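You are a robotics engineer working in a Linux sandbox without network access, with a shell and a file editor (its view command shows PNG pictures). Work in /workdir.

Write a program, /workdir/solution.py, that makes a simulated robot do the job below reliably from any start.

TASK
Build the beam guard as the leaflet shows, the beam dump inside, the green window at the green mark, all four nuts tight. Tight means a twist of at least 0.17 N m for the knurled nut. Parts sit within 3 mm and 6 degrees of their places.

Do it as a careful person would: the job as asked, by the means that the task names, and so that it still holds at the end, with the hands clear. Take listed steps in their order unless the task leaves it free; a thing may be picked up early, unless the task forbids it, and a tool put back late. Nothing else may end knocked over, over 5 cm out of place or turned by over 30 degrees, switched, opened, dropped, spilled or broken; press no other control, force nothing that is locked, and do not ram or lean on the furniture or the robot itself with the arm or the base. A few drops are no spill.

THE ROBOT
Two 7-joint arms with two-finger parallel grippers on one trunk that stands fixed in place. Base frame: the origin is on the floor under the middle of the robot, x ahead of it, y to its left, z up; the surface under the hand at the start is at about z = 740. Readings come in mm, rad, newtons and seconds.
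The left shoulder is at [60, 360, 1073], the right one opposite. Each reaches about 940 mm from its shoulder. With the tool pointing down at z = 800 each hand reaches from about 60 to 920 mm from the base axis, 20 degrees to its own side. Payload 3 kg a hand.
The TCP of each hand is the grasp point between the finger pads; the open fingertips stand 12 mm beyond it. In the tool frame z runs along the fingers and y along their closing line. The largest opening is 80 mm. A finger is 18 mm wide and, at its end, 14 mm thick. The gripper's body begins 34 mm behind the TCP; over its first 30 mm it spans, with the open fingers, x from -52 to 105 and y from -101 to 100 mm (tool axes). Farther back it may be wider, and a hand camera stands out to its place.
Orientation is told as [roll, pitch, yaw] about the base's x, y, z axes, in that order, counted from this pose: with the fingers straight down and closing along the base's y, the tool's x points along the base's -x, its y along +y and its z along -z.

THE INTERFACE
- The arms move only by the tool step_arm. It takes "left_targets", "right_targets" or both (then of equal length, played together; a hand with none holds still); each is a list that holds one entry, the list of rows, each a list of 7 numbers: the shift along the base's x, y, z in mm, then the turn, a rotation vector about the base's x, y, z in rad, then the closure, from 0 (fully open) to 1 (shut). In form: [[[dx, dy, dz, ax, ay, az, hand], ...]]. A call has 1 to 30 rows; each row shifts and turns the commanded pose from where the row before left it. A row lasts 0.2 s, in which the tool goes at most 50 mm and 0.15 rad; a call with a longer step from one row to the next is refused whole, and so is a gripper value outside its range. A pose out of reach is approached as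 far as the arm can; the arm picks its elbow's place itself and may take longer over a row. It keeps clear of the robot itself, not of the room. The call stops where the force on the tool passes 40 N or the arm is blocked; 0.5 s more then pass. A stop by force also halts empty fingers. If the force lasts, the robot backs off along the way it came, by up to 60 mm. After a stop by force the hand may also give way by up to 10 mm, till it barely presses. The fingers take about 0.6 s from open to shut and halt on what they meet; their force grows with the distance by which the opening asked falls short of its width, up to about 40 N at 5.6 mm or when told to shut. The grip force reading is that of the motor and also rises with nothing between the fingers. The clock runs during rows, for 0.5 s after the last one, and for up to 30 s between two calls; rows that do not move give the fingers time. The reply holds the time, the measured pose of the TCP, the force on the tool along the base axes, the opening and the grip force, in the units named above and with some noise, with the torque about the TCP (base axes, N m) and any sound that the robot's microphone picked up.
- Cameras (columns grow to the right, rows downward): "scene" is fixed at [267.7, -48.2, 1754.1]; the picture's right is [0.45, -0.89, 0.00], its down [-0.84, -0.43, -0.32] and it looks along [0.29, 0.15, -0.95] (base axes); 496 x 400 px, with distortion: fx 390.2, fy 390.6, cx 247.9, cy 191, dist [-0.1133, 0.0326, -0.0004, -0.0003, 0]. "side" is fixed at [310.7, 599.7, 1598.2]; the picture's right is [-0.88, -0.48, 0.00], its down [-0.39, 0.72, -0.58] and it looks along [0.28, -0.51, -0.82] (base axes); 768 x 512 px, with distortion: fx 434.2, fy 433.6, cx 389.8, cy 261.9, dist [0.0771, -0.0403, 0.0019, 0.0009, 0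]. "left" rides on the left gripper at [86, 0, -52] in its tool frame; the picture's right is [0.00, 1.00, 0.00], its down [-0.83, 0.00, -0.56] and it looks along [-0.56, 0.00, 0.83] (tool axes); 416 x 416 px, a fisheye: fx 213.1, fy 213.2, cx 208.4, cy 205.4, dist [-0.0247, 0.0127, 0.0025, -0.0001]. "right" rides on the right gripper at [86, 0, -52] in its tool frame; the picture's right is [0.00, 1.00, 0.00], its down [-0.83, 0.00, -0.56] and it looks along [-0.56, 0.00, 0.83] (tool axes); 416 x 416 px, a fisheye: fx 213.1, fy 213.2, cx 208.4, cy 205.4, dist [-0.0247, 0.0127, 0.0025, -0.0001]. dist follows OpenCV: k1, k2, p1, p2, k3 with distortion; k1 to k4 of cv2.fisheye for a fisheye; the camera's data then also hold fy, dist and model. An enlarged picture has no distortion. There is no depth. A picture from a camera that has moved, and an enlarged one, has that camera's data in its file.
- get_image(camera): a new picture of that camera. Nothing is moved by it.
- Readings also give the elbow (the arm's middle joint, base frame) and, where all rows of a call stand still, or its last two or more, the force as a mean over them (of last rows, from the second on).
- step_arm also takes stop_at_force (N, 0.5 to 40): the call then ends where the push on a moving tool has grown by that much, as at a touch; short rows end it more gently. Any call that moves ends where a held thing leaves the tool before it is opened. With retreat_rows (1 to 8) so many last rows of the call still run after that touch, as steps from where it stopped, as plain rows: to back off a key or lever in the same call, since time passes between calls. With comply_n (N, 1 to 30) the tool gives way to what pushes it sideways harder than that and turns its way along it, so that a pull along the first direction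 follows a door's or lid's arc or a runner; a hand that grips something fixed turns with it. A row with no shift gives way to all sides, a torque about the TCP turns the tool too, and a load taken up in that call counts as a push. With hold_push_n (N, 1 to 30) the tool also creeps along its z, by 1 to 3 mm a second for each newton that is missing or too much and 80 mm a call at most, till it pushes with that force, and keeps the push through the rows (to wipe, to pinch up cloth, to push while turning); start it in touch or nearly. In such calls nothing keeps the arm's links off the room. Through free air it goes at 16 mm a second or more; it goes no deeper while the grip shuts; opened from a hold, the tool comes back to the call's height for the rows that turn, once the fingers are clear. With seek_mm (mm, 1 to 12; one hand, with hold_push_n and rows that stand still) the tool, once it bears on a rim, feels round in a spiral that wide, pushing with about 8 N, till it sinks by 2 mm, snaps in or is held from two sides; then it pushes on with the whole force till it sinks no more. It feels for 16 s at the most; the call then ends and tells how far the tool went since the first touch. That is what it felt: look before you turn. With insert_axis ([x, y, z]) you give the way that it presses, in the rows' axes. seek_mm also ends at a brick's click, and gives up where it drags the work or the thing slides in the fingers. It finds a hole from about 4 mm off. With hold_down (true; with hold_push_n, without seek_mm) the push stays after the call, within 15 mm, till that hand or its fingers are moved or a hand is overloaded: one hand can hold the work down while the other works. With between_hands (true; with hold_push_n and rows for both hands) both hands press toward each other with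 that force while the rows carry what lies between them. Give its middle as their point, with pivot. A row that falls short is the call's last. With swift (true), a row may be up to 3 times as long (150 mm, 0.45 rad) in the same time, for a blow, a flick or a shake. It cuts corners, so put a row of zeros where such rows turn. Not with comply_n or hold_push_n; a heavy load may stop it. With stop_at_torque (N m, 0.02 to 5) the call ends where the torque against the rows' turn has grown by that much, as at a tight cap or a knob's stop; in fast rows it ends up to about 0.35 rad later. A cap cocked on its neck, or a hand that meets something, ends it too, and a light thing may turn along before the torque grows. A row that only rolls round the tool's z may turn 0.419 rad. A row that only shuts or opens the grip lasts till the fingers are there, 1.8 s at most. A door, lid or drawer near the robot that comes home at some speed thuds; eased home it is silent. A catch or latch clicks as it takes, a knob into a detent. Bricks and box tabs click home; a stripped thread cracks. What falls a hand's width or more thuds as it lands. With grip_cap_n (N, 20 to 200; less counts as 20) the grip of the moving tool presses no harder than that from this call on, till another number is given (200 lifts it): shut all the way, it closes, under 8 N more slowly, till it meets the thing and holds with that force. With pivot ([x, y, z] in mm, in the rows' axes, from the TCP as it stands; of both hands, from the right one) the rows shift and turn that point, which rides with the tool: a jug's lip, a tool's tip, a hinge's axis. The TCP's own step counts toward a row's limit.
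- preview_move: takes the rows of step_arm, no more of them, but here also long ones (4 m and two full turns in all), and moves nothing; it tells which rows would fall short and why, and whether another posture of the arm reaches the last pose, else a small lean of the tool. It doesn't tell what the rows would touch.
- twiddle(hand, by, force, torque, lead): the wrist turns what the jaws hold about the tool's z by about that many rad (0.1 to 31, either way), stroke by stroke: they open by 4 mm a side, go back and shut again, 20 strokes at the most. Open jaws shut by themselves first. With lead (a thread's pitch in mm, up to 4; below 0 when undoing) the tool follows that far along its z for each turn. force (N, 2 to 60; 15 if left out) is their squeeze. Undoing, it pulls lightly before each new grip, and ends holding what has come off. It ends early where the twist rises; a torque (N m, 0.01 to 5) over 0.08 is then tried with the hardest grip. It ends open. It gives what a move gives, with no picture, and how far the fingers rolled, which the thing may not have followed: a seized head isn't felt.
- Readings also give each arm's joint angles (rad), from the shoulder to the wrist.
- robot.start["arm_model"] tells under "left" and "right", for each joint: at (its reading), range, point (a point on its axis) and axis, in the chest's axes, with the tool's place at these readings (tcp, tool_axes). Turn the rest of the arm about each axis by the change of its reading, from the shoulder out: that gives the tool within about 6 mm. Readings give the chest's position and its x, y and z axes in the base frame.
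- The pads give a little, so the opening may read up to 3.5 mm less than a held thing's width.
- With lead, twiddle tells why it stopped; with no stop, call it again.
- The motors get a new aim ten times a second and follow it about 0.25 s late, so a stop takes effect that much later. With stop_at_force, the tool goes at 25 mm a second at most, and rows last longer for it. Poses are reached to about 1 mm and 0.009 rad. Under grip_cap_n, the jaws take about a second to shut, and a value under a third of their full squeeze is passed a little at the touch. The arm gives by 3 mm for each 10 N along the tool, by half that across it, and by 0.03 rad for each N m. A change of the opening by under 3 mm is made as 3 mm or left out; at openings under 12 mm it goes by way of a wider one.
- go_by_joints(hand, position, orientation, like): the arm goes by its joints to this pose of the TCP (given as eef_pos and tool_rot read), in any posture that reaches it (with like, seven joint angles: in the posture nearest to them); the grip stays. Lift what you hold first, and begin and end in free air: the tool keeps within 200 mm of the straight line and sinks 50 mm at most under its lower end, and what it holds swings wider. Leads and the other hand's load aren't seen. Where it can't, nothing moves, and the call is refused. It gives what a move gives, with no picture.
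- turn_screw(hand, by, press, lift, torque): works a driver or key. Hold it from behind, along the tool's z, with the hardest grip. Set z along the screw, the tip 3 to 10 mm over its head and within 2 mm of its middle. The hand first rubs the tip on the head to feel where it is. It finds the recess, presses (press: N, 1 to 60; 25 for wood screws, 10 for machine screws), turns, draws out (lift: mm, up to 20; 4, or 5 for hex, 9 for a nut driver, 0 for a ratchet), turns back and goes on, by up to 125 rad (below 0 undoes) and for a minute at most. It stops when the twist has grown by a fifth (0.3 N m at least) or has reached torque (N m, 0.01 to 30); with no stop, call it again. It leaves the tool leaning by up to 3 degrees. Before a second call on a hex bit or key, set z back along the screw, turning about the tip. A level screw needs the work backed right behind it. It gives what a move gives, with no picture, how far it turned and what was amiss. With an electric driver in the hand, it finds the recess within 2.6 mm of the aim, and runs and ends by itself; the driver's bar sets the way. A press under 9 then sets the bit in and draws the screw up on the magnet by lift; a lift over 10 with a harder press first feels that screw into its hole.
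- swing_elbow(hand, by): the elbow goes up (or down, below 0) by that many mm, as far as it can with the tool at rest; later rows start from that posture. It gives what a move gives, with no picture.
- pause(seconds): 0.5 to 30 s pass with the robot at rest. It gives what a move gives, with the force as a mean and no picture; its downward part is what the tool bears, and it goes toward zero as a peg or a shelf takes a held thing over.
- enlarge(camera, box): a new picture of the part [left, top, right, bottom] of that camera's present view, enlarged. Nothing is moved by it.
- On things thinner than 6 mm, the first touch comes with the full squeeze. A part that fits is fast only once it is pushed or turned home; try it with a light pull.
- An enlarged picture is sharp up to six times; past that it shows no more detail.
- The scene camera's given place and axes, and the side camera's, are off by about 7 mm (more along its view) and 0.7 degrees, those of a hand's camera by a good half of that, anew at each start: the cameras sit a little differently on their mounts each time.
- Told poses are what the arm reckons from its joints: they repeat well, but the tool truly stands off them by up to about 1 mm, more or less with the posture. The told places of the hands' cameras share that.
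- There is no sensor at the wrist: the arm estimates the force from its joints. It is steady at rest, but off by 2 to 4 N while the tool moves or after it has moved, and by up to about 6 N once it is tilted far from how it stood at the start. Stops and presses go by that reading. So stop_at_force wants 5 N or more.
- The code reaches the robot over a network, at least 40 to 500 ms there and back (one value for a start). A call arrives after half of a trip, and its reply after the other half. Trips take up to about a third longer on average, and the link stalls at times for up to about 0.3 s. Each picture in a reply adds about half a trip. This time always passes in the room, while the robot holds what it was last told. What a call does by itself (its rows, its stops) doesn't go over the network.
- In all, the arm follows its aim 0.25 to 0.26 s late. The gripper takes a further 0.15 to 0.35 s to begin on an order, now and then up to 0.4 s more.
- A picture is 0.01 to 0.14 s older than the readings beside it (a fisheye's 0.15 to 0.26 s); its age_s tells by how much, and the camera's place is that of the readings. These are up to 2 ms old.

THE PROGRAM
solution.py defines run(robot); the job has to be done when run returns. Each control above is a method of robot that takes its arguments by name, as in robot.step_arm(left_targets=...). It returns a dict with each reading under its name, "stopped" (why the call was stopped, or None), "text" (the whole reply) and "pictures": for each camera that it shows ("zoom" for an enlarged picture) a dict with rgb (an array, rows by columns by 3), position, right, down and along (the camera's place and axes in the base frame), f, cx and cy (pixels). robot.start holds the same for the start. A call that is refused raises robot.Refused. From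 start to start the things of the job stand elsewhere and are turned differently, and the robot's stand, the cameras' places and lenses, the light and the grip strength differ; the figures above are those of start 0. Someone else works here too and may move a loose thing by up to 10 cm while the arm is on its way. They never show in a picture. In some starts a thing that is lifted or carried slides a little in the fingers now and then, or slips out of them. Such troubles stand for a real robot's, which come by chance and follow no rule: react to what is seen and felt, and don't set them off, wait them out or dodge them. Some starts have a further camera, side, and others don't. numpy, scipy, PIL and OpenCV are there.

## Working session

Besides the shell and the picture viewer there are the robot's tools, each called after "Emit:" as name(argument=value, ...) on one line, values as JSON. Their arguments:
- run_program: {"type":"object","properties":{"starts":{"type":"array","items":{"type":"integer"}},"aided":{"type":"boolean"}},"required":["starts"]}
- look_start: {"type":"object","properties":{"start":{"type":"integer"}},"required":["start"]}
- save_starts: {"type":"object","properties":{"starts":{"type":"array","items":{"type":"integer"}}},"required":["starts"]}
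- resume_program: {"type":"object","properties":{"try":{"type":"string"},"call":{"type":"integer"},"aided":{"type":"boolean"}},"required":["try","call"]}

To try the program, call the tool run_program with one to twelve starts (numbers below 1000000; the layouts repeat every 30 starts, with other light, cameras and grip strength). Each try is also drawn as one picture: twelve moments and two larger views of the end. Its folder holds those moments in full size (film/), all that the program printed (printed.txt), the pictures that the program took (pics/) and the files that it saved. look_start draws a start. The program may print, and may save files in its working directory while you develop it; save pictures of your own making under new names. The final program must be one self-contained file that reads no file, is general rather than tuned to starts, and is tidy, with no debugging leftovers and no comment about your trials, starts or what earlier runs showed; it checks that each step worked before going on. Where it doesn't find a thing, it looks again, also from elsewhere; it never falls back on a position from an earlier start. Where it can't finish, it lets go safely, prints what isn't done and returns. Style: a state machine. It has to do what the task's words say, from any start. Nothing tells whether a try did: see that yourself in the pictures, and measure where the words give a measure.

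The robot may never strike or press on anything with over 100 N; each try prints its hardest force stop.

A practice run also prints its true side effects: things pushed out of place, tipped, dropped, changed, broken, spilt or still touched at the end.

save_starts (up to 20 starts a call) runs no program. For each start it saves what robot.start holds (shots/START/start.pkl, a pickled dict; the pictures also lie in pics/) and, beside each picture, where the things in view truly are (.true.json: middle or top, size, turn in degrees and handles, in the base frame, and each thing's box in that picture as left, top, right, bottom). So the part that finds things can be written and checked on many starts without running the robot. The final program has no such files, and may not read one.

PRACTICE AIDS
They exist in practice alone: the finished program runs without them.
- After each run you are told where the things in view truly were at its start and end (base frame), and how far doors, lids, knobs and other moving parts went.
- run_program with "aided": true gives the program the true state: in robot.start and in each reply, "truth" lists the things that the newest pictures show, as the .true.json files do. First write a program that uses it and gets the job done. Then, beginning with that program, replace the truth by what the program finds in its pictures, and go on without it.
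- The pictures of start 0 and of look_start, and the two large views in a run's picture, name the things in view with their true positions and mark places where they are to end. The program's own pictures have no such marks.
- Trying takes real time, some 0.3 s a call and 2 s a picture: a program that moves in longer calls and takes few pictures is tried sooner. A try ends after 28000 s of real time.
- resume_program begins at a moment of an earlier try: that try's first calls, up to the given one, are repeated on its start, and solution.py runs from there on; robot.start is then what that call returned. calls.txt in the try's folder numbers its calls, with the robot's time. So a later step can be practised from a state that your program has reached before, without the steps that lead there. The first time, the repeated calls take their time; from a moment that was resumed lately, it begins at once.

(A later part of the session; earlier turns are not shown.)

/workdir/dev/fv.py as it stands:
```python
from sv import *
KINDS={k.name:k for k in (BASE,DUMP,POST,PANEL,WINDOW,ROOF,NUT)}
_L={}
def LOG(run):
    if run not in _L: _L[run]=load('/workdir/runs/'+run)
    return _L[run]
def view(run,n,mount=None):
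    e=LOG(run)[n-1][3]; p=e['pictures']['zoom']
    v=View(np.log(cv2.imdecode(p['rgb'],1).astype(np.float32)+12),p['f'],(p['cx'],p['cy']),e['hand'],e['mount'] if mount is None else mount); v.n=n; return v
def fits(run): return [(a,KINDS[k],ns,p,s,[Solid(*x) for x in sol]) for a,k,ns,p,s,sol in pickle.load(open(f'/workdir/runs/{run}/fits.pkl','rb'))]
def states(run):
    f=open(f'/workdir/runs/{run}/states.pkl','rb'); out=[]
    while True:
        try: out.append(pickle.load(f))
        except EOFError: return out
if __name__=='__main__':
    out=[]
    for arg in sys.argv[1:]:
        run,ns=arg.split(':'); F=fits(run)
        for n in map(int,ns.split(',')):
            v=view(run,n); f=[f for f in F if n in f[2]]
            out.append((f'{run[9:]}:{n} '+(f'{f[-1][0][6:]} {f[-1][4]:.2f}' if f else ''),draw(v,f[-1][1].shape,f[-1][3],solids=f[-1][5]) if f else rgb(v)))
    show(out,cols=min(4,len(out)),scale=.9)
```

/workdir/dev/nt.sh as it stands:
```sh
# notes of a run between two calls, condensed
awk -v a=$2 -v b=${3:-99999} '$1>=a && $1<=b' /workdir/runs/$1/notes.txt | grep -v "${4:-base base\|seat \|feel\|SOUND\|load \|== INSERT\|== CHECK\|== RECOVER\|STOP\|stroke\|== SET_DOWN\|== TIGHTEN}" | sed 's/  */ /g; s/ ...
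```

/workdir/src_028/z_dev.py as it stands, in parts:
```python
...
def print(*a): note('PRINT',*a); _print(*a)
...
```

Emit:
run_program(starts=[162,163,164,165,166,167,168,169,170,171,172,173])

```text
start 162: the program ran to its end; ended at 1687 s after 1096 calls; force stops 0; side effects: none; picture: runs/028_start162/film.png
truly, at the start (base frame, mm): guard base middle [730.0, -42.0, 809.0], turned -3.0 degrees; beam dump middle [741.0, 107.0, 758.0], turned 6.0 degrees; guard panel middle [716.0, -238.0, 798.0], turned -79.0 degrees; guard panel middle [592.0, -262.0, 798.0], turned -79.0 degrees; guard panel middle [675.0, -246.0, 798.0], turned -79.0 degrees; laser window middle [633.0, -254.0, 798.0], turned -79.0 degrees; slotted post middle [488.0, -153.0, 795.0], turned 106.0 degrees; slotted post middle [433.0, -27.0, 795.0], turned -79.0 degrees; slotted post middle [496.0, -294.0, 795.0], turned 84.0 degrees; slotted post middle [578.0, 53.0, 795.0], turned -145.0 degrees; guard roof middle [583.0, 219.0, 755.0], turned 21.0 degrees; knurled nut middle [440.0, 92.0, 747.0], turned -5.0 degrees; knurled nut middle [599.0, -13.0, 747.0], turned -77.0 degrees; knurled nut middle [437.0, -103.0, 747.0], turned -106.0 degrees; knurled nut middle [593.0, -74.0, 747.0], turned -150.0 degrees; panel rack middle [654.0, -250.0, 753.0], turned -79.0 degrees
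truly, at the end (base frame, mm): guard base middle [717.0, -48.0, 809.0], turned -7.0 degrees; beam dump middle [716.0, -48.0, 766.0], turned 134.0 degrees; guard panel middle [725.0, 14.0, 806.0], turned 173.0 degrees; guard panel middle [655.0, -42.0, 806.0], turned -97.0 degrees; guard panel middle [779.0, -55.0, 806.0], turned -97.0 degrees; laser window middle [710.0, -109.0, 806.0], turned 173.0 degrees; slotted post middle [648.0, -102.0, 804.0], turned -6.0 degrees; slotted post middle [662.0, 21.0, 804.0], turned 84.0 degrees; slotted post middle [786.0, 6.0, 804.0], turned 84.0 degrees; slotted post middle [771.0, -117.0, 804.0], turned 83.0 degrees; guard roof middle [717.0, -48.0, 874.0], turned 83.0 degrees; knurled nut middle [648.0, -102.0, 871.0], turned -171.0 degrees; knurled nut middle [785.0, 6.0, 877.0], turned 53.0 degrees; knurled nut middle [662.0, 21.0, 871.0], turned -138.0 degrees; knurled nut middle [771.0, -117.0, 871.0], turned -47.0 degrees; spacer sleeve middle [490.0, -580.0, 761.0], turned -90.0 degrees
PULL: the base is not where it was seen
TIGHTEN: there is no room to turn a nut
TIGHTEN: there is no room to turn a nut
TIGHTEN: there is no room to turn a nut
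TIGHTEN: there is no room to turn a nut
TIGHTEN: there is no room to turn a nut
TIGHTEN: there is no room to turn a nut
TIGHTEN: there is no room to turn a nut
TIGHTEN: there is no room to turn a nut
TIGHTEN: there is no room to turn a nut
Not done: nut not tight

start 163: the program ran to its end; ended at 1638 s after 945 calls; force stops 0; side effects: none; picture: runs/028_start163/film.png
truly, at the start (base frame, mm): guard base middle [494.0, 46.0, 809.0], turned -93.0 degrees; beam dump middle [568.0, 238.0, 758.0], turned -145.0 degrees; guard panel middle [633.0, -132.0, 798.0], turned -88.0 degrees; guard panel middle [507.0, -137.0, 798.0], turned -88.0 degrees; guard panel middle [591.0, -133.0, 798.0], turned -88.0 degrees; laser window middle [549.0, -135.0, 798.0], turned -88.0 degrees; slotted post middle [299.0, -178.0, 795.0], turned 162.0 degrees; slotted post middle [386.0, -145.0, 795.0], turned -174.0 degrees; slotted post middle [447.0, -268.0, 795.0], turned 69.0 degrees; slotted post middle [664.0, 89.0, 795.0], turned -76.0 degrees; guard roof middle [419.0, 302.0, 755.0], turned 156.0 degrees; knurled nut middle [292.0, 142.0, 747.0], turned -133.0 degrees; knurled nut middle [283.0, 34.0, 747.0], turned 158.0 degrees; knurled nut middle [357.0, 61.0, 755.0], turned -95.0 degrees; knurled nut middle [380.0, -87.0, 747.0], turned 119.0 degrees; end stop middle [517.0, -330.0, 767.0], turned 0.0 degrees
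truly, at the end (base frame, mm): guard base middle [494.0, 46.0, 809.0], turned -93.0 degrees; beam dump middle [495.0, 46.0, 766.0], turned -73.0 degrees; guard panel middle [556.0, 43.0, 806.0], turned -93.0 degrees; guard panel middle [492.0, -16.0, 806.0], turned 177.0 degrees; guard panel middle [497.0, 108.0, 806.0], turned 177.0 degrees; laser window middle [432.0, 49.0, 806.0], turned -93.0 degrees; slotted post middle [553.0, -19.0, 804.0], turned 178.0 degrees; slotted post middle [559.0, 105.0, 804.0], turned -93.0 degrees; slotted post middle [436.0, 111.0, 804.0], turned -2.0 degrees; slotted post middle [429.0, -13.0, 804.0], turned -93.0 degrees; guard roof middle [493.0, 45.0, 874.0], turned 87.0 degrees; knurled nut middle [553.0, -19.0, 871.0], turned 85.0 degrees; knurled nut middle [435.0, 111.0, 871.0], turned -157.0 degrees; knurled nut middle [559.0, 105.0, 871.0], turned -48.0 degrees; knurled nut middle [429.0, -13.0, 871.0], turned 101.0 degrees; clamp bar middle [386.0, -600.0, 761.0], turned -90.0 degrees
The nut stops 9 mm over its place.
The beam guard is built and its nuts are tight.

start 164: the program ran to its end; ended at 1421 s after 918 calls; force stops 0; side effects: none; picture: runs/028_start164/film.png
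truly, at the start (base frame, mm): guard base middle [646.0, -52.0, 809.0], turned -83.0 degrees; beam dump middle [722.0, 103.0, 758.0], turned 58.0 degrees; guard panel middle [736.0, -232.0, 798.0], turned -88.0 degrees; guard panel middle [610.0, -235.0, 798.0], turned -88.0 degrees; guard panel middle [694.0, -233.0, 798.0], turned -88.0 degrees; laser window middle [652.0, -234.0, 798.0], turned -88.0 degrees; slotted post middle [526.0, -203.0, 795.0], turned -164.0 degrees; slotted post middle [438.0, -256.0, 795.0], turned 176.0 degrees; slotted post middle [640.0, -340.0, 795.0], turned -124.0 degrees; slotted post middle [741.0, 239.0, 795.0], turned -146.0 degrees; guard roof middle [496.0, 214.0, 755.0], turned 153.0 degrees; knurled nut middle [480.0, 47.0, 755.0], turned -77.0 degrees; knurled nut middle [403.0, -7.0, 747.0], turned 126.0 degrees; knurled nut middle [427.0, -158.0, 747.0], turned -118.0 degrees; knurled nut middle [485.0, -150.0, 747.0], turned -173.0 degrees; end stop middle [617.0, -430.0, 767.0], turned 0.0 degrees
truly, at the end (base frame, mm): guard base middle [647.0, -51.0, 809.0], turned -83.0 degrees; beam dump middle [647.0, -51.0, 766.0], turned -145.0 degrees; guard panel middle [638.0, 12.0, 806.0], turned -173.0 degrees; guard panel middle [709.0, -44.0, 806.0], turned -83.0 degrees; guard panel middle [654.0, -111.0, 806.0], turned -173.0 degrees; laser window middle [585.0, -58.0, 806.0], turned -83.0 degrees; slotted post middle [593.0, -119.0, 804.0], turned -173.0 degrees; slotted post middle [716.0, -105.0, 804.0], turned 96.0 degrees; slotted post middle [701.0, 18.0, 804.0], turned -172.0 degrees; slotted post middle [577.0, 4.0, 804.0], turned -173.0 degrees; guard roof middle [647.0, -51.0, 874.0], turned 97.0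 degrees; knurled nut middle [701.0, 18.0, 871.0], turned 138.0 degrees; knurled nut middle [716.0, -105.0, 871.0], turned -25.0 degrees; knurled nut middle [578.0, 4.0, 871.0], turned -141.0 degrees; knurled nut middle [593.0, -120.0, 871.0], turned 166.0 degrees; spacer sleeve middle [440.0, -580.0, 761.0], turned -90.0 degrees
The beam guard is built and its nuts are tight.

start 165: the program ran to its end; ended at 1865 s after 1057 calls; force stops 0; side effects: none; picture: runs/028_start165/film.png
truly, at the start (base frame, mm): guard base middle [601.0, -57.0, 809.0], turned -90.0 degrees; beam dump middle [714.0, 128.0, 758.0], turned -81.0 degrees; guard panel middle [707.0, -244.0, 798.0], turned -92.0 degrees; guard panel middle [581.0, -240.0, 798.0], turned -92.0 degrees; guard panel middle [665.0, -243.0, 798.0], turned -92.0 degrees; laser window middle [623.0, -241.0, 798.0], turned -92.0 degrees; slotted post middle [651.0, 107.0, 795.0], turned 106.0 degrees; slotted post middle [617.0, -356.0, 795.0], turned 58.0 degrees; slotted post middle [889.0, -201.0, 795.0], turned 123.0 degrees; slotted post middle [654.0, 230.0, 795.0], turned 29.0 degrees; guard roof middle [491.0, 211.0, 755.0], turned -42.0 degrees; knurled nut middle [434.0, 40.0, 755.0], turned -167.0 degrees; knurled nut middle [381.0, 3.0, 747.0], turned 59.0 degrees; knurled nut middle [396.0, -61.0, 747.0], turned 180.0 degrees; knurled nut middle [490.0, -175.0, 747.0], turned 175.0 degrees; panel rack middle [644.0, -242.0, 753.0], turned -92.0 degrees
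truly, at the end (base frame, mm): guard base middle [599.0, -57.0, 809.0], turned -90.0 degrees; beam dump middle [599.0, -57.0, 766.0], turned -66.0 degrees; guard panel middle [601.0, 5.0, 806.0], turned 180.0 degrees; guard panel middle [599.0, -119.0, 806.0], turned 180.0 degrees; guard panel middle [661.0, -57.0, 806.0], turned -90.0 degrees; laser window middle [537.0, -57.0, 806.0], turned -90.0 degrees; slotted post middle [537.0, 5.0, 804.0], turned 180.0 degrees; slotted post middle [537.0, -119.0, 804.0], turned 0.0 degrees; slotted post middle [661.0, -119.0, 804.0], turned 91.0 degrees; slotted post middle [661.0, 5.0, 804.0], turned 90.0 degrees; guard roof middle [600.0, -58.0, 874.0], turned 0.0 degrees; knurled nut middle [661.0, 5.0, 871.0], turned 7.0 degrees; knurled nut middle [662.0, -119.0, 871.0], turned -64.0 degrees; knurled nut middle [537.0, 5.0, 871.0], turned 92.0 degrees; knurled nut middle [538.0, -119.0, 871.0], turned -166.0 degrees; spacer sleeve middle [440.0, -580.0, 761.0], turned -90.0 degrees
The post stops 132 mm over its place.
The nut stops 8 mm over its place.
The nut stops 8 mm over its place.
The beam guard is built and its nuts are tight.

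start 166: the program ran to its end; ended at 1635 s after 820 calls; force stops 0; side effects: none; picture: runs/028_start166/film.png
truly, at the start (base frame, mm): guard base middle [550.0, -156.0, 809.0], turned 86.0 degrees; beam dump middle [638.0, -5.0, 758.0], turned -134.0 degrees; guard panel middle [704.0, -344.0, 798.0], turned -92.0 degrees; guard panel middle [578.0, -339.0, 798.0], turned -92.0 degrees; guard panel middle [662.0, -343.0, 798.0], turned -92.0 degrees; laser window middle [620.0, -341.0, 798.0], turned -92.0 degrees; slotted post middle [441.0, -321.0, 795.0], turned -22.0 degrees; slotted post middle [372.0, -375.0, 795.0], turned -150.0 degrees; slotted post middle [498.0, -309.0, 795.0], turned -84.0 degrees; slotted post middle [538.0, -18.0, 795.0], turned -59.0 degrees; guard roof middle [433.0, 139.0, 755.0], turned -46.0 degrees; knurled nut middle [409.0, -33.0, 755.0], turned -91.0 degrees; knurled nut middle [356.0, -177.0, 747.0], turned 105.0 degrees; knurled nut middle [418.0, -239.0, 747.0], turned -71.0 degrees; knurled nut middle [362.0, -324.0, 747.0], turned 99.0 degrees; guard leaflet middle [843.0, -166.0, 873.0], turned -90.0 degrees
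truly, at the end (base frame, mm): guard base middle [550.0, -156.0, 809.0], turned 86.0 degrees; beam dump middle [550.0, -156.0, 766.0], turned 178.0 degrees; guard panel middle [484.0, -159.0, 890.0], turned 86.0 degrees; guard panel middle [553.0, -94.0, 806.0], turned 177.0 degrees; guard panel middle [546.0, -218.0, 806.0], turned 177.0 degrees; laser window middle [620.0, -341.0, 798.0], turned -92.0 degrees; slotted post middle [492.0, -90.0, 804.0], turned -4.0 degrees; slotted post middle [484.0, -214.0, 804.0], turned -93.0 degrees; slotted post middle [607.0, -222.0, 804.0], turned 176.0 degrees; slotted post middle [615.0, -98.0, 804.0], turned 175.0 degrees; guard roof middle [433.0, 139.0, 755.0], turned -46.0 degrees; knurled nut middle [409.0, -33.0, 755.0], turned -91.0 degrees; knurled nut middle [356.0, -177.0, 747.0], turned 105.0 degrees; knurled nut middle [351.0, -100.0, 747.0], turned -34.0 degrees; knurled nut middle [362.0, -324.0, 747.0], turned 99.0 degrees; spacer sleeve middle [390.0, -680.0, 761.0], turned -90.0 degrees
SET_DOWN: the nut has slipped out
PICK: the blue panel has slipped out
The blue panel stops 78 mm over its place.
The blue panel stops 33 mm over its place.
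PLAN: no blue panel is to be had
PLAN: no blue panel is to be had
PLAN: no blue panel is to be had
PLAN: no blue panel is to be had
The blue panel is not where it was seen.
PLAN: no blue panel is to be had
PLAN: no blue panel is to be had
PLAN: no blue panel is to be had
PLAN: no blue panel is to be had
Not done: blue panel not fitted, green window not fitted, roof not fitted, nut not fitted, nut not fitted, nut not fitted, nut not fitted

start 167: the program ran to its end; ended at 1967 s after 1263 calls; force stops 0; side effects: none; picture: runs/028_start167/film.png
truly, at the start (base frame, mm): guard base middle [546.0, -116.0, 809.0], turned -89.0 degrees; beam dump middle [594.0, 18.0, 758.0], turned -109.0 degrees; guard panel middle [534.0, -301.0, 798.0], turned -79.0 degrees; guard panel middle [410.0, -324.0, 798.0], turned -79.0 degrees; guard panel middle [493.0, -309.0, 798.0], turned -79.0 degrees; laser window middle [452.0, -317.0, 798.0], turned -79.0 degrees; slotted post middle [300.0, -194.0, 795.0], turned -40.0 degrees; slotted post middle [588.0, -428.0, 795.0], turned 22.0 degrees; slotted post middle [661.0, -442.0, 795.0], turned -98.0 degrees; slotted post middle [587.0, 181.0, 795.0], turned 118.0 degrees; guard roof middle [462.0, 80.0, 755.0], turned -90.0 degrees; knurled nut middle [309.0, -54.0, 747.0], turned 163.0 degrees; knurled nut middle [313.0, -126.0, 747.0], turned 77.0 degrees; knurled nut middle [410.0, -158.0, 750.0], turned 55.0 degrees; knurled nut middle [347.0, -284.0, 747.0], turned 24.0 degrees; panel rack middle [472.0, -313.0, 753.0], turned -79.0 degrees
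truly, at the end (base frame, mm): guard base middle [545.0, -114.0, 809.0], turned -90.0 degrees; beam dump middle [545.0, -114.0, 766.0], turned -72.0 degrees; guard panel middle [546.0, -176.0, 806.0], turned -179.0 degrees; guard panel middle [607.0, -112.0, 806.0], turned -90.0 degrees; guard panel middle [545.0, -52.0, 806.0], turned -180.0 degrees; laser window middle [482.0, -115.0, 806.0], turned -90.0 degrees; slotted post middle [483.0, -53.0, 804.0], turned 1.0 degrees; slotted post middle [607.0, -52.0, 804.0], turned -89.0 degrees; slotted post middle [607.0, -176.0, 804.0], turned -89.0 degrees; slotted post middle [483.0, -177.0, 804.0], turned -179.0 degrees; guard roof middle [545.0, -114.0, 874.0], turned 1.0 degrees; knurled nut middle [607.0, -52.0, 871.0], turned 54.0 degrees; knurled nut middle [484.0, -177.0, 871.0], turned 42.0 degrees; knurled nut middle [608.0, -176.0, 871.0], turned 122.0 degrees; knurled nut middle [483.0, -53.0, 871.0], turned 150.0 degrees; vee block middle [463.0, -577.0, 762.0], turned 0.0 degrees
INSERT: the beam dump has slipped out
PLAN: no beam dump is to be had
The nut stops 8 mm over its place.
The nut is not where it was seen.
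The beam guard is built and its nuts are tight.

start 168: the program ran to its end; ended at 1479 s after 972 calls; force stops 0; side effects: none; picture: runs/028_start168/film.png
truly, at the start (base frame, mm): guard base middle [512.0, -89.0, 809.0], turned -93.0 degrees; beam dump middle [612.0, 72.0, 758.0], turned -108.0 degrees; guard panel middle [646.0, -287.0, 798.0], turned -91.0 degrees; guard panel middle [520.0, -286.0, 798.0], turned -91.0 degrees; guard panel middle [604.0, -287.0, 798.0], turned -91.0 degrees; laser window middle [562.0, -287.0, 798.0], turned -91.0 degrees; slotted post middle [322.0, -270.0, 795.0], turned 175.0 degrees; slotted post middle [654.0, -157.0, 795.0], turned 171.0 degrees; slotted post middle [439.0, -275.0, 795.0], turned 118.0 degrees; slotted post middle [540.0, 35.0, 795.0], turned 94.0 degrees; guard roof middle [405.0, 171.0, 755.0], turned -22.0 degrees; knurled nut middle [380.0, -15.0, 755.0], turned -88.0 degrees; knurled nut middle [299.0, -20.0, 747.0], turned 45.0 degrees; knurled nut middle [382.0, -99.0, 755.0], turned -88.0 degrees; knurled nut middle [338.0, -196.0, 747.0], turned -69.0 degrees; end stop middle [517.0, -480.0, 767.0], turned 0.0 degrees
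truly, at the end (base frame, mm): guard base middle [512.0, -89.0, 809.0], turned -93.0 degrees; beam dump middle [512.0, -89.0, 766.0], turned 8.0 degrees; guard panel middle [508.0, -151.0, 806.0], turned 177.0 degrees; guard panel middle [516.0, -27.0, 806.0], turned 177.0 degrees; guard panel middle [574.0, -90.0, 806.0], turned -93.0 degrees; laser window middle [451.0, -85.0, 806.0], turned -93.0 degrees; slotted post middle [454.0, -23.0, 804.0], turned 177.0 degrees; slotted post middle [577.0, -30.0, 804.0], turned -3.0 degrees; slotted post middle [570.0, -154.0, 804.0], turned 87.0 degrees; slotted post middle [447.0, -147.0, 804.0], turned 177.0 degrees; guard roof middle [513.0, -89.0, 874.0], turned -93.0 degrees; knurled nut middle [570.0, -154.0, 871.0], turned -74.0 degrees; knurled nut middle [577.0, -30.0, 871.0], turned 7.0 degrees; knurled nut middle [447.0, -147.0, 871.0], turned -148.0 degrees; knurled nut middle [453.0, -23.0, 871.0], turned -173.0 degrees; vee block middle [463.0, -569.0, 762.0], turned 0.0 degrees
The nut stops 9 mm over its place.
The beam guard is built and its nuts are tight.

start 169: the program ran to its end; ended at 1671 s after 1019 calls; force stops 0; side effects: none; picture: runs/028_start169/film.png
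truly, at the start (base frame, mm): guard base middle [565.0, -48.0, 809.0], turned -92.0 degrees; beam dump middle [723.0, 74.0, 758.0], turned -125.0 degrees; guard panel middle [688.0, -235.0, 798.0], turned -90.0 degrees; guard panel middle [562.0, -235.0, 798.0], turned -90.0 degrees; guard panel middle [646.0, -235.0, 798.0], turned -90.0 degrees; laser window middle [604.0, -235.0, 798.0], turned -90.0 degrees; slotted post middle [363.0, -383.0, 795.0], turned 115.0 degrees; slotted post middle [531.0, -338.0, 795.0], turned -106.0 degrees; slotted post middle [501.0, -421.0, 795.0], turned -85.0 degrees; slotted post middle [711.0, 244.0, 795.0], turned -89.0 degrees; guard roof middle [485.0, 179.0, 755.0], turned 94.0 degrees; knurled nut middle [334.0, 22.0, 747.0], turned -179.0 degrees; knurled nut middle [416.0, 54.0, 747.0], turned 21.0 degrees; knurled nut middle [346.0, -175.0, 747.0], turned 16.0 degrees; knurled nut middle [502.0, -201.0, 747.0], turned -3.0 degrees; panel rack middle [625.0, -235.0, 753.0], turned -90.0 degrees
truly, at the end (base frame, mm): guard base middle [564.0, -48.0, 809.0], turned -92.0 degrees; beam dump middle [564.0, -48.0, 766.0], turned -141.0 degrees; guard panel middle [567.0, 15.0, 806.0], turned 178.0 degrees; guard panel middle [562.0, -110.0, 806.0], turned 178.0 degrees; guard panel middle [626.0, -50.0, 806.0], turned -92.0 degrees; laser window middle [502.0, -46.0, 806.0], turned -92.0 degrees; slotted post middle [628.0, 12.0, 804.0], turned 179.0 degrees; slotted post middle [500.0, -108.0, 804.0], turned 177.0 degrees; slotted post middle [624.0, -112.0, 804.0], turned 179.0 degrees; slotted post middle [504.0, 16.0, 804.0], turned 178.0 degrees; guard roof middle [565.0, -48.0, 874.0], turned 178.0 degrees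; knurled nut middle [624.0, -112.0, 871.0], turned 46.0 degrees; knurled nut middle [504.0, 16.0, 871.0], turned -177.0 degrees; knurled nut middle [500.0, -108.0, 871.0], turned -40.0 degrees; knurled nut middle [628.0, 12.0, 871.0], turned -103.0 degrees; spacer sleeve middle [390.0, -630.0, 761.0], turned -90.0 degrees
INSERT: the post has slipped out
PICK: the blue panel has slipped out
The nut stops 9 mm over its place.
The beam guard is built and its nuts are tight.

start 170: the program ran to its end; ended at 1441 s after 935 calls; force stops 0; side effects: none; picture: runs/028_start170/film.png
truly, at the start (base frame, mm): guard base middle [607.0, 22.0, 809.0], turned -88.0 degrees; beam dump middle [739.0, 209.0, 758.0], turned -81.0 degrees; guard panel middle [676.0, -174.0, 798.0], turned -97.0 degrees; guard panel middle [551.0, -159.0, 798.0], turned -97.0 degrees; guard panel middle [635.0, -169.0, 798.0], turned -97.0 degrees; laser window middle [593.0, -164.0, 798.0], turned -97.0 degrees; slotted post middle [703.0, -298.0, 795.0], turned 36.0 degrees; slotted post middle [405.0, -226.0, 795.0], turned 96.0 degrees; slotted post middle [488.0, -188.0, 795.0], turned 107.0 degrees; slotted post middle [514.0, 148.0, 795.0], turned -79.0 degrees; guard roof middle [488.0, 285.0, 755.0], turned 70.0 degrees; knurled nut middle [388.0, 75.0, 747.0], turned 163.0 degrees; knurled nut middle [444.0, 72.0, 755.0], turned -90.0 degrees; knurled nut middle [359.0, 21.0, 747.0], turned -179.0 degrees; knurled nut middle [402.0, -60.0, 747.0], turned 93.0 degrees; end stop middle [617.0, -380.0, 767.0], turned 0.0 degrees
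truly, at the end (base frame, mm): guard base middle [605.0, 23.0, 809.0], turned -88.0 degrees; beam dump middle [606.0, 23.0, 766.0], turned -154.0 degrees; guard panel middle [604.0, 85.0, 806.0], turned -178.0 degrees; guard panel middle [608.0, -39.0, 806.0], turned -178.0 degrees; guard panel middle [668.0, 27.0, 806.0], turned -88.0 degrees; laser window middle [544.0, 21.0, 806.0], turned -88.0 degrees; slotted post middle [545.0, -42.0, 804.0], turned -88.0 degrees; slotted post middle [541.0, 82.0, 804.0], turned 92.0 degrees; slotted post middle [670.0, -37.0, 804.0], turned 92.0 degrees; slotted post middle [665.0, 87.0, 804.0], turned 2.0 degrees; guard roof middle [605.0, 23.0, 874.0], turned 92.0 degrees; knurled nut middle [546.0, -42.0, 871.0], turned 20.0 degrees; knurled nut middle [670.0, -37.0, 871.0], turned 79.0 degrees; knurled nut middle [665.0, 87.0, 871.0], turned -41.0 degrees; knurled nut middle [541.0, 82.0, 871.0], turned 80.0 degrees; spacer sleeve middle [440.0, -570.0, 761.0], turned -90.0 degrees
The beam guard is built and its nuts are tight.

start 171: the program ran to its end; ended at 1420 s after 909 calls; force stops 0; side effects: none; picture: runs/028_start171/film.png
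truly, at the start (base frame, mm): guard base middle [522.0, -42.0, 809.0], turned -86.0 degrees; beam dump middle [605.0, 123.0, 758.0], turned 95.0 degrees; guard panel middle [621.0, -244.0, 798.0], turned -89.0 degrees; guard panel middle [495.0, -245.0, 798.0], turned -89.0 degrees; guard panel middle [579.0, -244.0, 798.0], turned -89.0 degrees; laser window middle [537.0, -244.0, 798.0], turned -89.0 degrees; slotted post middle [419.0, -232.0, 795.0], turned 60.0 degrees; slotted post middle [724.0, -267.0, 795.0], turned 117.0 degrees; slotted post middle [334.0, -303.0, 795.0], turned 102.0 degrees; slotted post middle [623.0, 238.0, 795.0], turned -117.0 degrees; guard roof middle [466.0, 170.0, 755.0], turned -84.0 degrees; knurled nut middle [305.0, 127.0, 747.0], turned 20.0 degrees; knurled nut middle [293.0, -47.0, 747.0], turned -38.0 degrees; knurled nut middle [374.0, -58.0, 755.0], turned -92.0 degrees; knurled nut middle [389.0, -165.0, 747.0], turned 118.0 degrees; end stop middle [517.0, -430.0, 767.0], turned 0.0 degrees
truly, at the end (base frame, mm): guard base middle [522.0, -42.0, 809.0], turned -86.0 degrees; beam dump middle [523.0, -42.0, 766.0], turned -22.0 degrees; guard panel middle [584.0, -38.0, 806.0], turned -86.0 degrees; guard panel middle [527.0, -104.0, 806.0], turned -177.0 degrees; guard panel middle [519.0, 19.0, 806.0], turned -176.0 degrees; laser window middle [460.0, -46.0, 806.0], turned -86.0 degrees; slotted post middle [465.0, -107.0, 804.0], turned 94.0 degrees; slotted post middle [588.0, -100.0, 804.0], turned -175.0 degrees; slotted post middle [456.0, 16.0, 804.0], turned -87.0 degrees; slotted post middle [580.0, 24.0, 804.0], turned -86.0 degrees; guard roof middle [523.0, -42.0, 874.0], turned -176.0 degrees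; knurled nut middle [465.0, -108.0, 871.0], turned -86.0 degrees; knurled nut middle [456.0, 16.0, 871.0], turned 64.0 degrees; knurled nut middle [580.0, 24.0, 871.0], turned 43.0 degrees; knurled nut middle [588.0, -100.0, 871.0], turned 87.0 degrees; spacer sleeve middle [340.0, -580.0, 761.0], turned -90.0 degrees
The beam guard is built and its nuts are tight.

start 172: the program ran to its end; ended at 1484 s after 927 calls; force stops 0; side effects: none; picture: runs/028_start172/film.png
truly, at the start (base frame, mm): guard base middle [516.0, 0.0, 809.0], turned -83.0 degrees; beam dump middle [516.0, 235.0, 758.0], turned 151.0 degrees; guard panel middle [592.0, -225.0, 798.0], turned -81.0 degrees; guard panel middle [468.0, -244.0, 798.0], turned -81.0 degrees; guard panel middle [551.0, -231.0, 798.0], turned -81.0 degrees; laser window middle [509.0, -238.0, 798.0], turned -81.0 degrees; slotted post middle [311.0, -109.0, 795.0], turned -36.0 degrees; slotted post middle [331.0, -303.0, 795.0], turned 31.0 degrees; slotted post middle [653.0, -71.0, 795.0], turned 138.0 degrees; slotted post middle [616.0, 338.0, 795.0], turned 139.0 degrees; guard roof middle [339.0, 223.0, 755.0], turned -11.0 degrees; knurled nut middle [301.0, 34.0, 747.0], turned 13.0 degrees; knurled nut middle [372.0, 45.0, 755.0], turned -85.0 degrees; knurled nut middle [376.0, 4.0, 755.0], turned -85.0 degrees; knurled nut middle [386.0, -128.0, 747.0], turned -107.0 degrees; panel rack middle [530.0, -234.0, 753.0], turned -81.0 degrees
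truly, at the end (base frame, mm): guard base middle [514.0, 0.0, 809.0], turned -83.0 degrees; beam dump middle [515.0, 0.0, 766.0], turned -127.0 degrees; guard panel middle [507.0, 61.0, 806.0], turned -173.0 degrees; guard panel middle [576.0, 7.0, 806.0], turned -83.0 degrees; guard panel middle [521.0, -63.0, 806.0], turned -173.0 degrees; laser window middle [454.0, -8.0, 806.0], turned -83.0 degrees; slotted post middle [568.0, 68.0, 804.0], turned 6.0 degrees; slotted post middle [461.0, -69.0, 804.0], turned -173.0 degrees; slotted post middle [583.0, -55.0, 804.0], turned -173.0 degrees; slotted post middle [446.0, 54.0, 804.0], turned -173.0 degrees; guard roof middle [515.0, 0.0, 874.0], turned -83.0 degrees; knurled nut middle [460.0, -69.0, 871.0], turned -153.0 degrees; knurled nut middle [569.0, 69.0, 871.0], turned 93.0 degrees; knurled nut middle [445.0, 54.0, 871.0], turned -25.0 degrees; knurled nut middle [583.0, -54.0, 871.0], turned -97.0 degrees; clamp bar middle [386.0, -650.0, 761.0], turned -90.0 degrees
The beam guard is built and its nuts are tight.

start 173: the program ran to its end; ended at 1791 s after 1031 calls; force stops 0; side effects: none; picture: runs/028_start173/film.png
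truly, at the start (base frame, mm): guard base middle [550.0, -6.0, 809.0], turned -86.0 degrees; beam dump middle [659.0, 149.0, 758.0], turned 80.0 degrees; guard panel middle [640.0, -242.0, 798.0], turned -83.0 degrees; guard panel middle [515.0, -256.0, 798.0], turned -83.0 degrees; guard panel middle [598.0, -246.0, 798.0], turned -83.0 degrees; laser window middle [556.0, -251.0, 798.0], turned -83.0 degrees; slotted post middle [677.0, 93.0, 795.0], turned 96.0 degrees; slotted post middle [691.0, -57.0, 795.0], turned 139.0 degrees; slotted post middle [456.0, -344.0, 795.0], turned 70.0 degrees; slotted post middle [639.0, 244.0, 795.0], turned -129.0 degrees; guard roof middle [477.0, 227.0, 755.0], turned 20.0 degrees; knurled nut middle [343.0, 17.0, 747.0], turned 86.0 degrees; knurled nut middle [412.0, -9.0, 755.0], turned -90.0 degrees; knurled nut middle [353.0, -138.0, 747.0], turned 72.0 degrees; knurled nut middle [342.0, -84.0, 747.0], turned -31.0 degrees; panel rack middle [577.0, -249.0, 753.0], turned -83.0 degrees
truly, at the end (base frame, mm): guard base middle [549.0, -5.0, 809.0], turned -86.0 degrees; beam dump middle [548.0, -5.0, 766.0], turned 114.0 degrees; guard panel middle [544.0, 57.0, 806.0], turned -176.0 degrees; guard panel middle [552.0, -66.0, 806.0], turned -176.0 degrees; guard panel middle [610.0, -2.0, 806.0], turned -87.0 degrees; laser window middle [487.0, -9.0, 806.0], turned -86.0 degrees; slotted post middle [483.0, 52.0, 804.0], turned -87.0 degrees; slotted post middle [614.0, -63.0, 804.0], turned 94.0 degrees; slotted post middle [491.0, -71.0, 804.0], turned 4.0 degrees; slotted post middle [606.0, 61.0, 804.0], turned 3.0 degrees; guard roof middle [549.0, -5.0, 874.0], turned 4.0 degrees; knurled nut middle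 [614.0, -63.0, 871.0], turned -26.0 degrees; knurled nut middle [490.0, -71.0, 871.0], turned -33.0 degrees; knurled nut middle [607.0, 61.0, 871.0], turned -50.0 degrees; knurled nut middle [483.0, 53.0, 871.0], turned -70.0 degrees; spacer sleeve middle [390.0, -580.0, 761.0], turned -90.0 degrees
The nut stops 7 mm over its place.
The nut stops 8 mm over its place.
The nut stops 10 mm over its place.
The beam guard is built and its nuts are tight.
```

```bash
cd /workdir; W=170 sh dev/nt.sh 028_start162 0 175 "SOUND\|load\|== INSERT\|== CHECK\|seat" | head -50; echo; W=170 sh dev/nt.sh 028_start162 760 860 "SOUND\|load\|== INSERT\|== CHECK\|stroke\|feel" | head -20
```

```text
0 0 odds {}
0 0 == SURVEY
32 41 mount left [5.35 3.07 5.42 -0 0 -0 ] [729 -41 754 -0 0 -2]
44 65 mount right [-3.23 -0.1 -5.56 -0 -0 0] [729 -41 754 -0 0 -2]
44 65 parts post[578 53 850 0] post[433 -26 850 0] post[496 -294 851 0] post[488 -153 850 0] anel[592 -262 850 0] anel[716 -238 849 0] anel[675 -246 849 0] ndow[635 -254 
44 65 == PICK post right [578.11 53.33 849.91 0 0 125] -> [450 170 853 0 0 0] strain 1.9
49 101 loose post 0.86 [577.22 53.71 849 0 35]
51 105 feel 0.0 [-2. -0.2 0]
55 109 loose post 0.91 [577.34 53.65 850 0 35]
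59 116 feel 0.0 [-0.6 -3. -1]
61 119 == SET_DOWN
69 135 feel 3.6 [-0.6 -2.2 -0]
71 137 == PICK nut right [592.72 -74.12 753.3 0 0 -30 ] -> [560 70 757 0 0 120] strain 4.0
77 144 loose nut 0.89 [592.01 -74.26 754 1 -0]
79 151 feel 0.0 [-1.1 -0.4 -1 ]
81 152 loose nut 0.87 [592.19 -74.28 754 1 0]
83 157 feel 0.0 [-0.7 -1.5 -0]
85 160 == SET_DOWN
94 177 feel 3.1 [-1.1 -2.6 -1 ]
96 180 == PICK nut left [599.31 -12.43 753.46 -0 0 0 ] -> [430 300 757 0 0 -30] strain 3.4
104 195 loose nut 0.84 [599.27 -12.1 754 0 0 ]
106 202 feel 0.0 [-0.7 -1.4 0]
108 204 loose nut 0.84 [599.16 -11.73 754 0 -0 ]
112 211 feel 0.0 [-0.3 -2.2 1]
114 213 == SET_DOWN
124 229 feel 3.3 [-0.5 -0.8 0]
126 232 == PULL
131 242 base base 0.75 [729.47 -41.27 753 0 -2]
134 249 feel 0.0 [0.1 -1.9 -0]
140 259 base base 0.34 [706.07 -46.32 753 0 -6]
140 259 PRINT PULL: the base is not where it was seen
140 259 == RECOVER
144 267 == SURVEY
164 281 parts post[450 171 850 0] post[488 -153 851 0] post[433 -25 847 0] post[496 -294 851 0] anel[716 -238 849 0] anel[592 -262 850 0] anel[675 -246 849 0] ndow[634 -2
164 281 == PICK beam dump left [741.75 107.14 775.1 0 -0 -120 ] -> [717 -47 782 -0 0 8] strain 11.3
168 319 base base 0.80 [717.36 -47.03 753 0 -6]
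173 328 loose dump 0.97 [741.13 107.23 775 -0 0 ]
175 335 feel 0.0 [-0.5 -0.1 1]

774 1285 seat nut 0.83 [62.32 -61.52 131 0 0 -165 ]
774 1285 == TIGHTEN
780 1290 seat nut 0.67 [62.52 -61.45 131 -0 0 -165 ]
844 1406 seat nut 0.70 [62.2 -61.73 124 -0 0 -165 ]
844 1406 == PICK nut left [430.7 298.88 755.25 -0 0 0 ] -> [785 5 883 0 -0 158] strain 5.4
853 1429 loose nut 0.92 [430.04 298.81 755 -0 0 ]
858 1439 loose nut 0.85 [430.07 299.16 755 0 0 ]
```

```bash
cd /workdir && n=$(grep "blue panel has slipped" runs/028_start166/notes.txt | head -1 | cut -d' ' -f1); W=190 sh dev/nt.sh 028_start166 $((n-20)) $((n+135)) "base base\|== INSERT"
```

```text
307 562 seat anel 0.78 [62.52 -0.03 103 -0 -0 -90 ]
307 562 == PICK blue panel right [661.72 -340.53 848.99 0 0 87] -> [545 -217 858 0 0 -3] strain 6.8
312 570 loose anel 0.73 [662.03 -342.34 849 -0 87]
314 574 feel 0.0 [-1.2 -1.4 -1 ]
318 578 loose anel 0.77 [661.79 -342.33 849 -0 87]
321 584 feel 0.0 [-1.9 0.1 -0]
323 587 STOP stopped in row 4 (right hand): the held thing left the tool; the commanded pose is now the measured one
323 587 PRINT PICK: the blue panel has slipped out
323 587 == RECOVER
329 598 == SEARCH
350 617 hunt 0.57 0.18 0.29 52s
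350 617 strays blue panel [662. -343. 798.][-0 -0 87] [600 -560 835][-11 -29 5]
350 617 == PICK blue panel right [661.65 -342.87 849.71 -0 -0 87] -> [545 -217 858 0 0 -3] strain 6.6
355 655 loose anel 0.72 [661.77 -343.18 849 0 87 ]
357 659 feel 0.0 [-0.9 0.2 -1 ]
361 663 loose anel 0.76 [661.93 -343.13 849 0 87]
363 668 feel 0.0 [-1.4 0.1 0]
369 676 load anel 0.73 [0.01 0.29 6 0 0 -0]
375 692 feel 2.5 [-1.8 -0.5 -0]
377 695 == CHECK
383 700 seat anel 0.68 [-62.17 0.51 104 -0 0 -89]
383 700 == PICK blue panel right [704.06 -344.16 848.11 -0 -0 -91] -> [487 -151 879 0 -0 86] strain 12.9
388 708 loose anel 0.74 [704.29 -344.25 849 -0 87]
390 713 feel 0.0 [-0.2 -0.1 -1]
392 714 loose anel 0.80 [704.42 -344.89 848 -0 87]
394 719 feel 0.0 [3.4 -1.5 -0]
400 729 load anel 0.72 [-22.46 -0.29 -25 -0 -55 0]
407 741 feel 80.9 [-2.8 -1.4 -0]
407 741 PRINT The blue panel stops 78 mm over its place.
412 745 load anel 0.59 [-31.03 -0.06 -20 -0 -48 0]
437 780 feel 36.3 [-4.4 0.3 0 ]
437 780 PRINT The blue panel stops 33 mm over its place.
442 785 load anel 0.44 [-25. -0.12 -25 0 -48 -0 ]
451 804 feel 0.0 [-2.7 4.2 1]
453 807 == CHECK
```

```bash
cd /workdir && W=170 sh dev/nt.sh 028_start166 453 700 "base base\|== INSERT\|RECOVER" | head -24; cd dev; python3 - <<'E'
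from st import *
L=LOG('028_start162')
for i in range(131,140):
    t,n,k,e=L[i]
    s='left' if 'left_targets' in k else 'right'
    print(i+1,n,e.get(s+'_eef_pos'),e.get(s+'_tool_rot'),e.get(s+'_ft_force'),(e.get('stopped') or '')[:90], len(k[s+'_targets'][0]) if s+'_targets' in k else '')
L=LOG('028_start166'); print([i for i in range(394,470) if L[i-1][1]=='enlarge'])
E
python3 fv.py 028_start166:400,412,442,459 028_start162:131,140
```

```text
453 807 == CHECK
459 813 seat anel 0.13 [1.29 63.16 102 0 -0 0]
459 813 == SEARCH
480 834 hunt 0.32 31s
480 834 strays blue panel [615. -325. 750.][-76 -1 -2]
480 834 PRINT PLAN: no blue panel is to be had
484 875 == SURVEY
504 891 parts ndow[620 -341 849 0] roof[432 140 772 0] nut[408 -33 762 0] nut[350 -99 753 0] nut[355 -177 754 0] nut[361 -324 754 0] leaf [845. -162. 0.] [838 466 -0]
504 891 hunt 0.46 0.41 0.46 29s
504 891 strays blue panel [631. -549. 783.][-46 -12 13] [390 -119 791][3 -1 89] [487 -151 828][7 -21 47]
504 891 == SEARCH
527 946 hunt 0.37 0.35 0.34 29s
527 946 strays blue panel [667. -356. 766.][-89 3 -2] [613 -354 764][-90 0 -2] [463 -172 859][2 -31 87]
527 946 PRINT PLAN: no blue panel is to be had
531 986 == SURVEY
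551 1001 parts ndow[622 -341 849 0] roof[432 140 769 0] nut[408 -33 762 0] nut[351 -100 754 0] nut[355 -176 752 0] nut[361 -324 753 0] leaf [845. -162. 0.] [838 466 -0]
551 1001 hunt 0.50 0.57 0.38 20s
551 1001 strays blue panel [576. -542. 802.][-60 -21 21] [549 -557 813][-46 -13 14] [576 -161 812][-39 -16 82]
551 1001 == SEARCH
574 1056 hunt 0.46 0.29 0.22 30s
574 1056 strays blue panel [667. -356. 766.][-88 2 -2] [548 -568 808][-9 11 -1]
574 1056 PRINT PLAN: no blue panel is to be had
578 1096 == SURVEY
598 1112 parts ndow[622 -341 847 0] roof[433 140 769 0] nut[408 -33 762 0] nut[355 -176 753 0] nut[351 -99 753 0] nut[361 -324 752 0] leaf [845. -162. 0.] [838 466 -0]
132 step_arm [728.8, -41.3, 980.8] [-0.002, -0.002, -0.041] [-0.3, -2.6, -1.0]  2
133 step_arm [729.3, -40.7, 778.0] [-0.002, 0.0, -0.041] [-0.1, -2.6, 1.3]  17
134 step_arm [729.3, -40.9, 763.7] [-0.002, -0.002, -0.041] [0.1, -1.9, -0.1]  6
135 step_arm [676.9, -40.9, 767.1] [-0.014, 0.021, -0.038] [8.2, -0.6, 4.9]  18
136 step_arm [684.6, -40.5, 765.2] [-0.005, 0.009, -0.042] [-2.8, -3.1, 4.0]  1
137 step_arm [685.6, -41.2, 906.8] [-0.003, -0.002, -0.045] [-0.6, -2.6, -1.6]  4
138 step_arm [685.5, -41.4, 979.3] [0.0, -0.009, -0.045] [0.3, -1.9, 0.9]  4
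139 step_arm [685.6, -41.3, 979.4] [0.0, -0.009, -0.045] [0.3, -1.7, 0.8]  2
140 enlarge None None None  
[399, 400, 411, 412, 441, 442, 456, 457, 459, 462, 463, 464, 465, 467, 468, 469]
```

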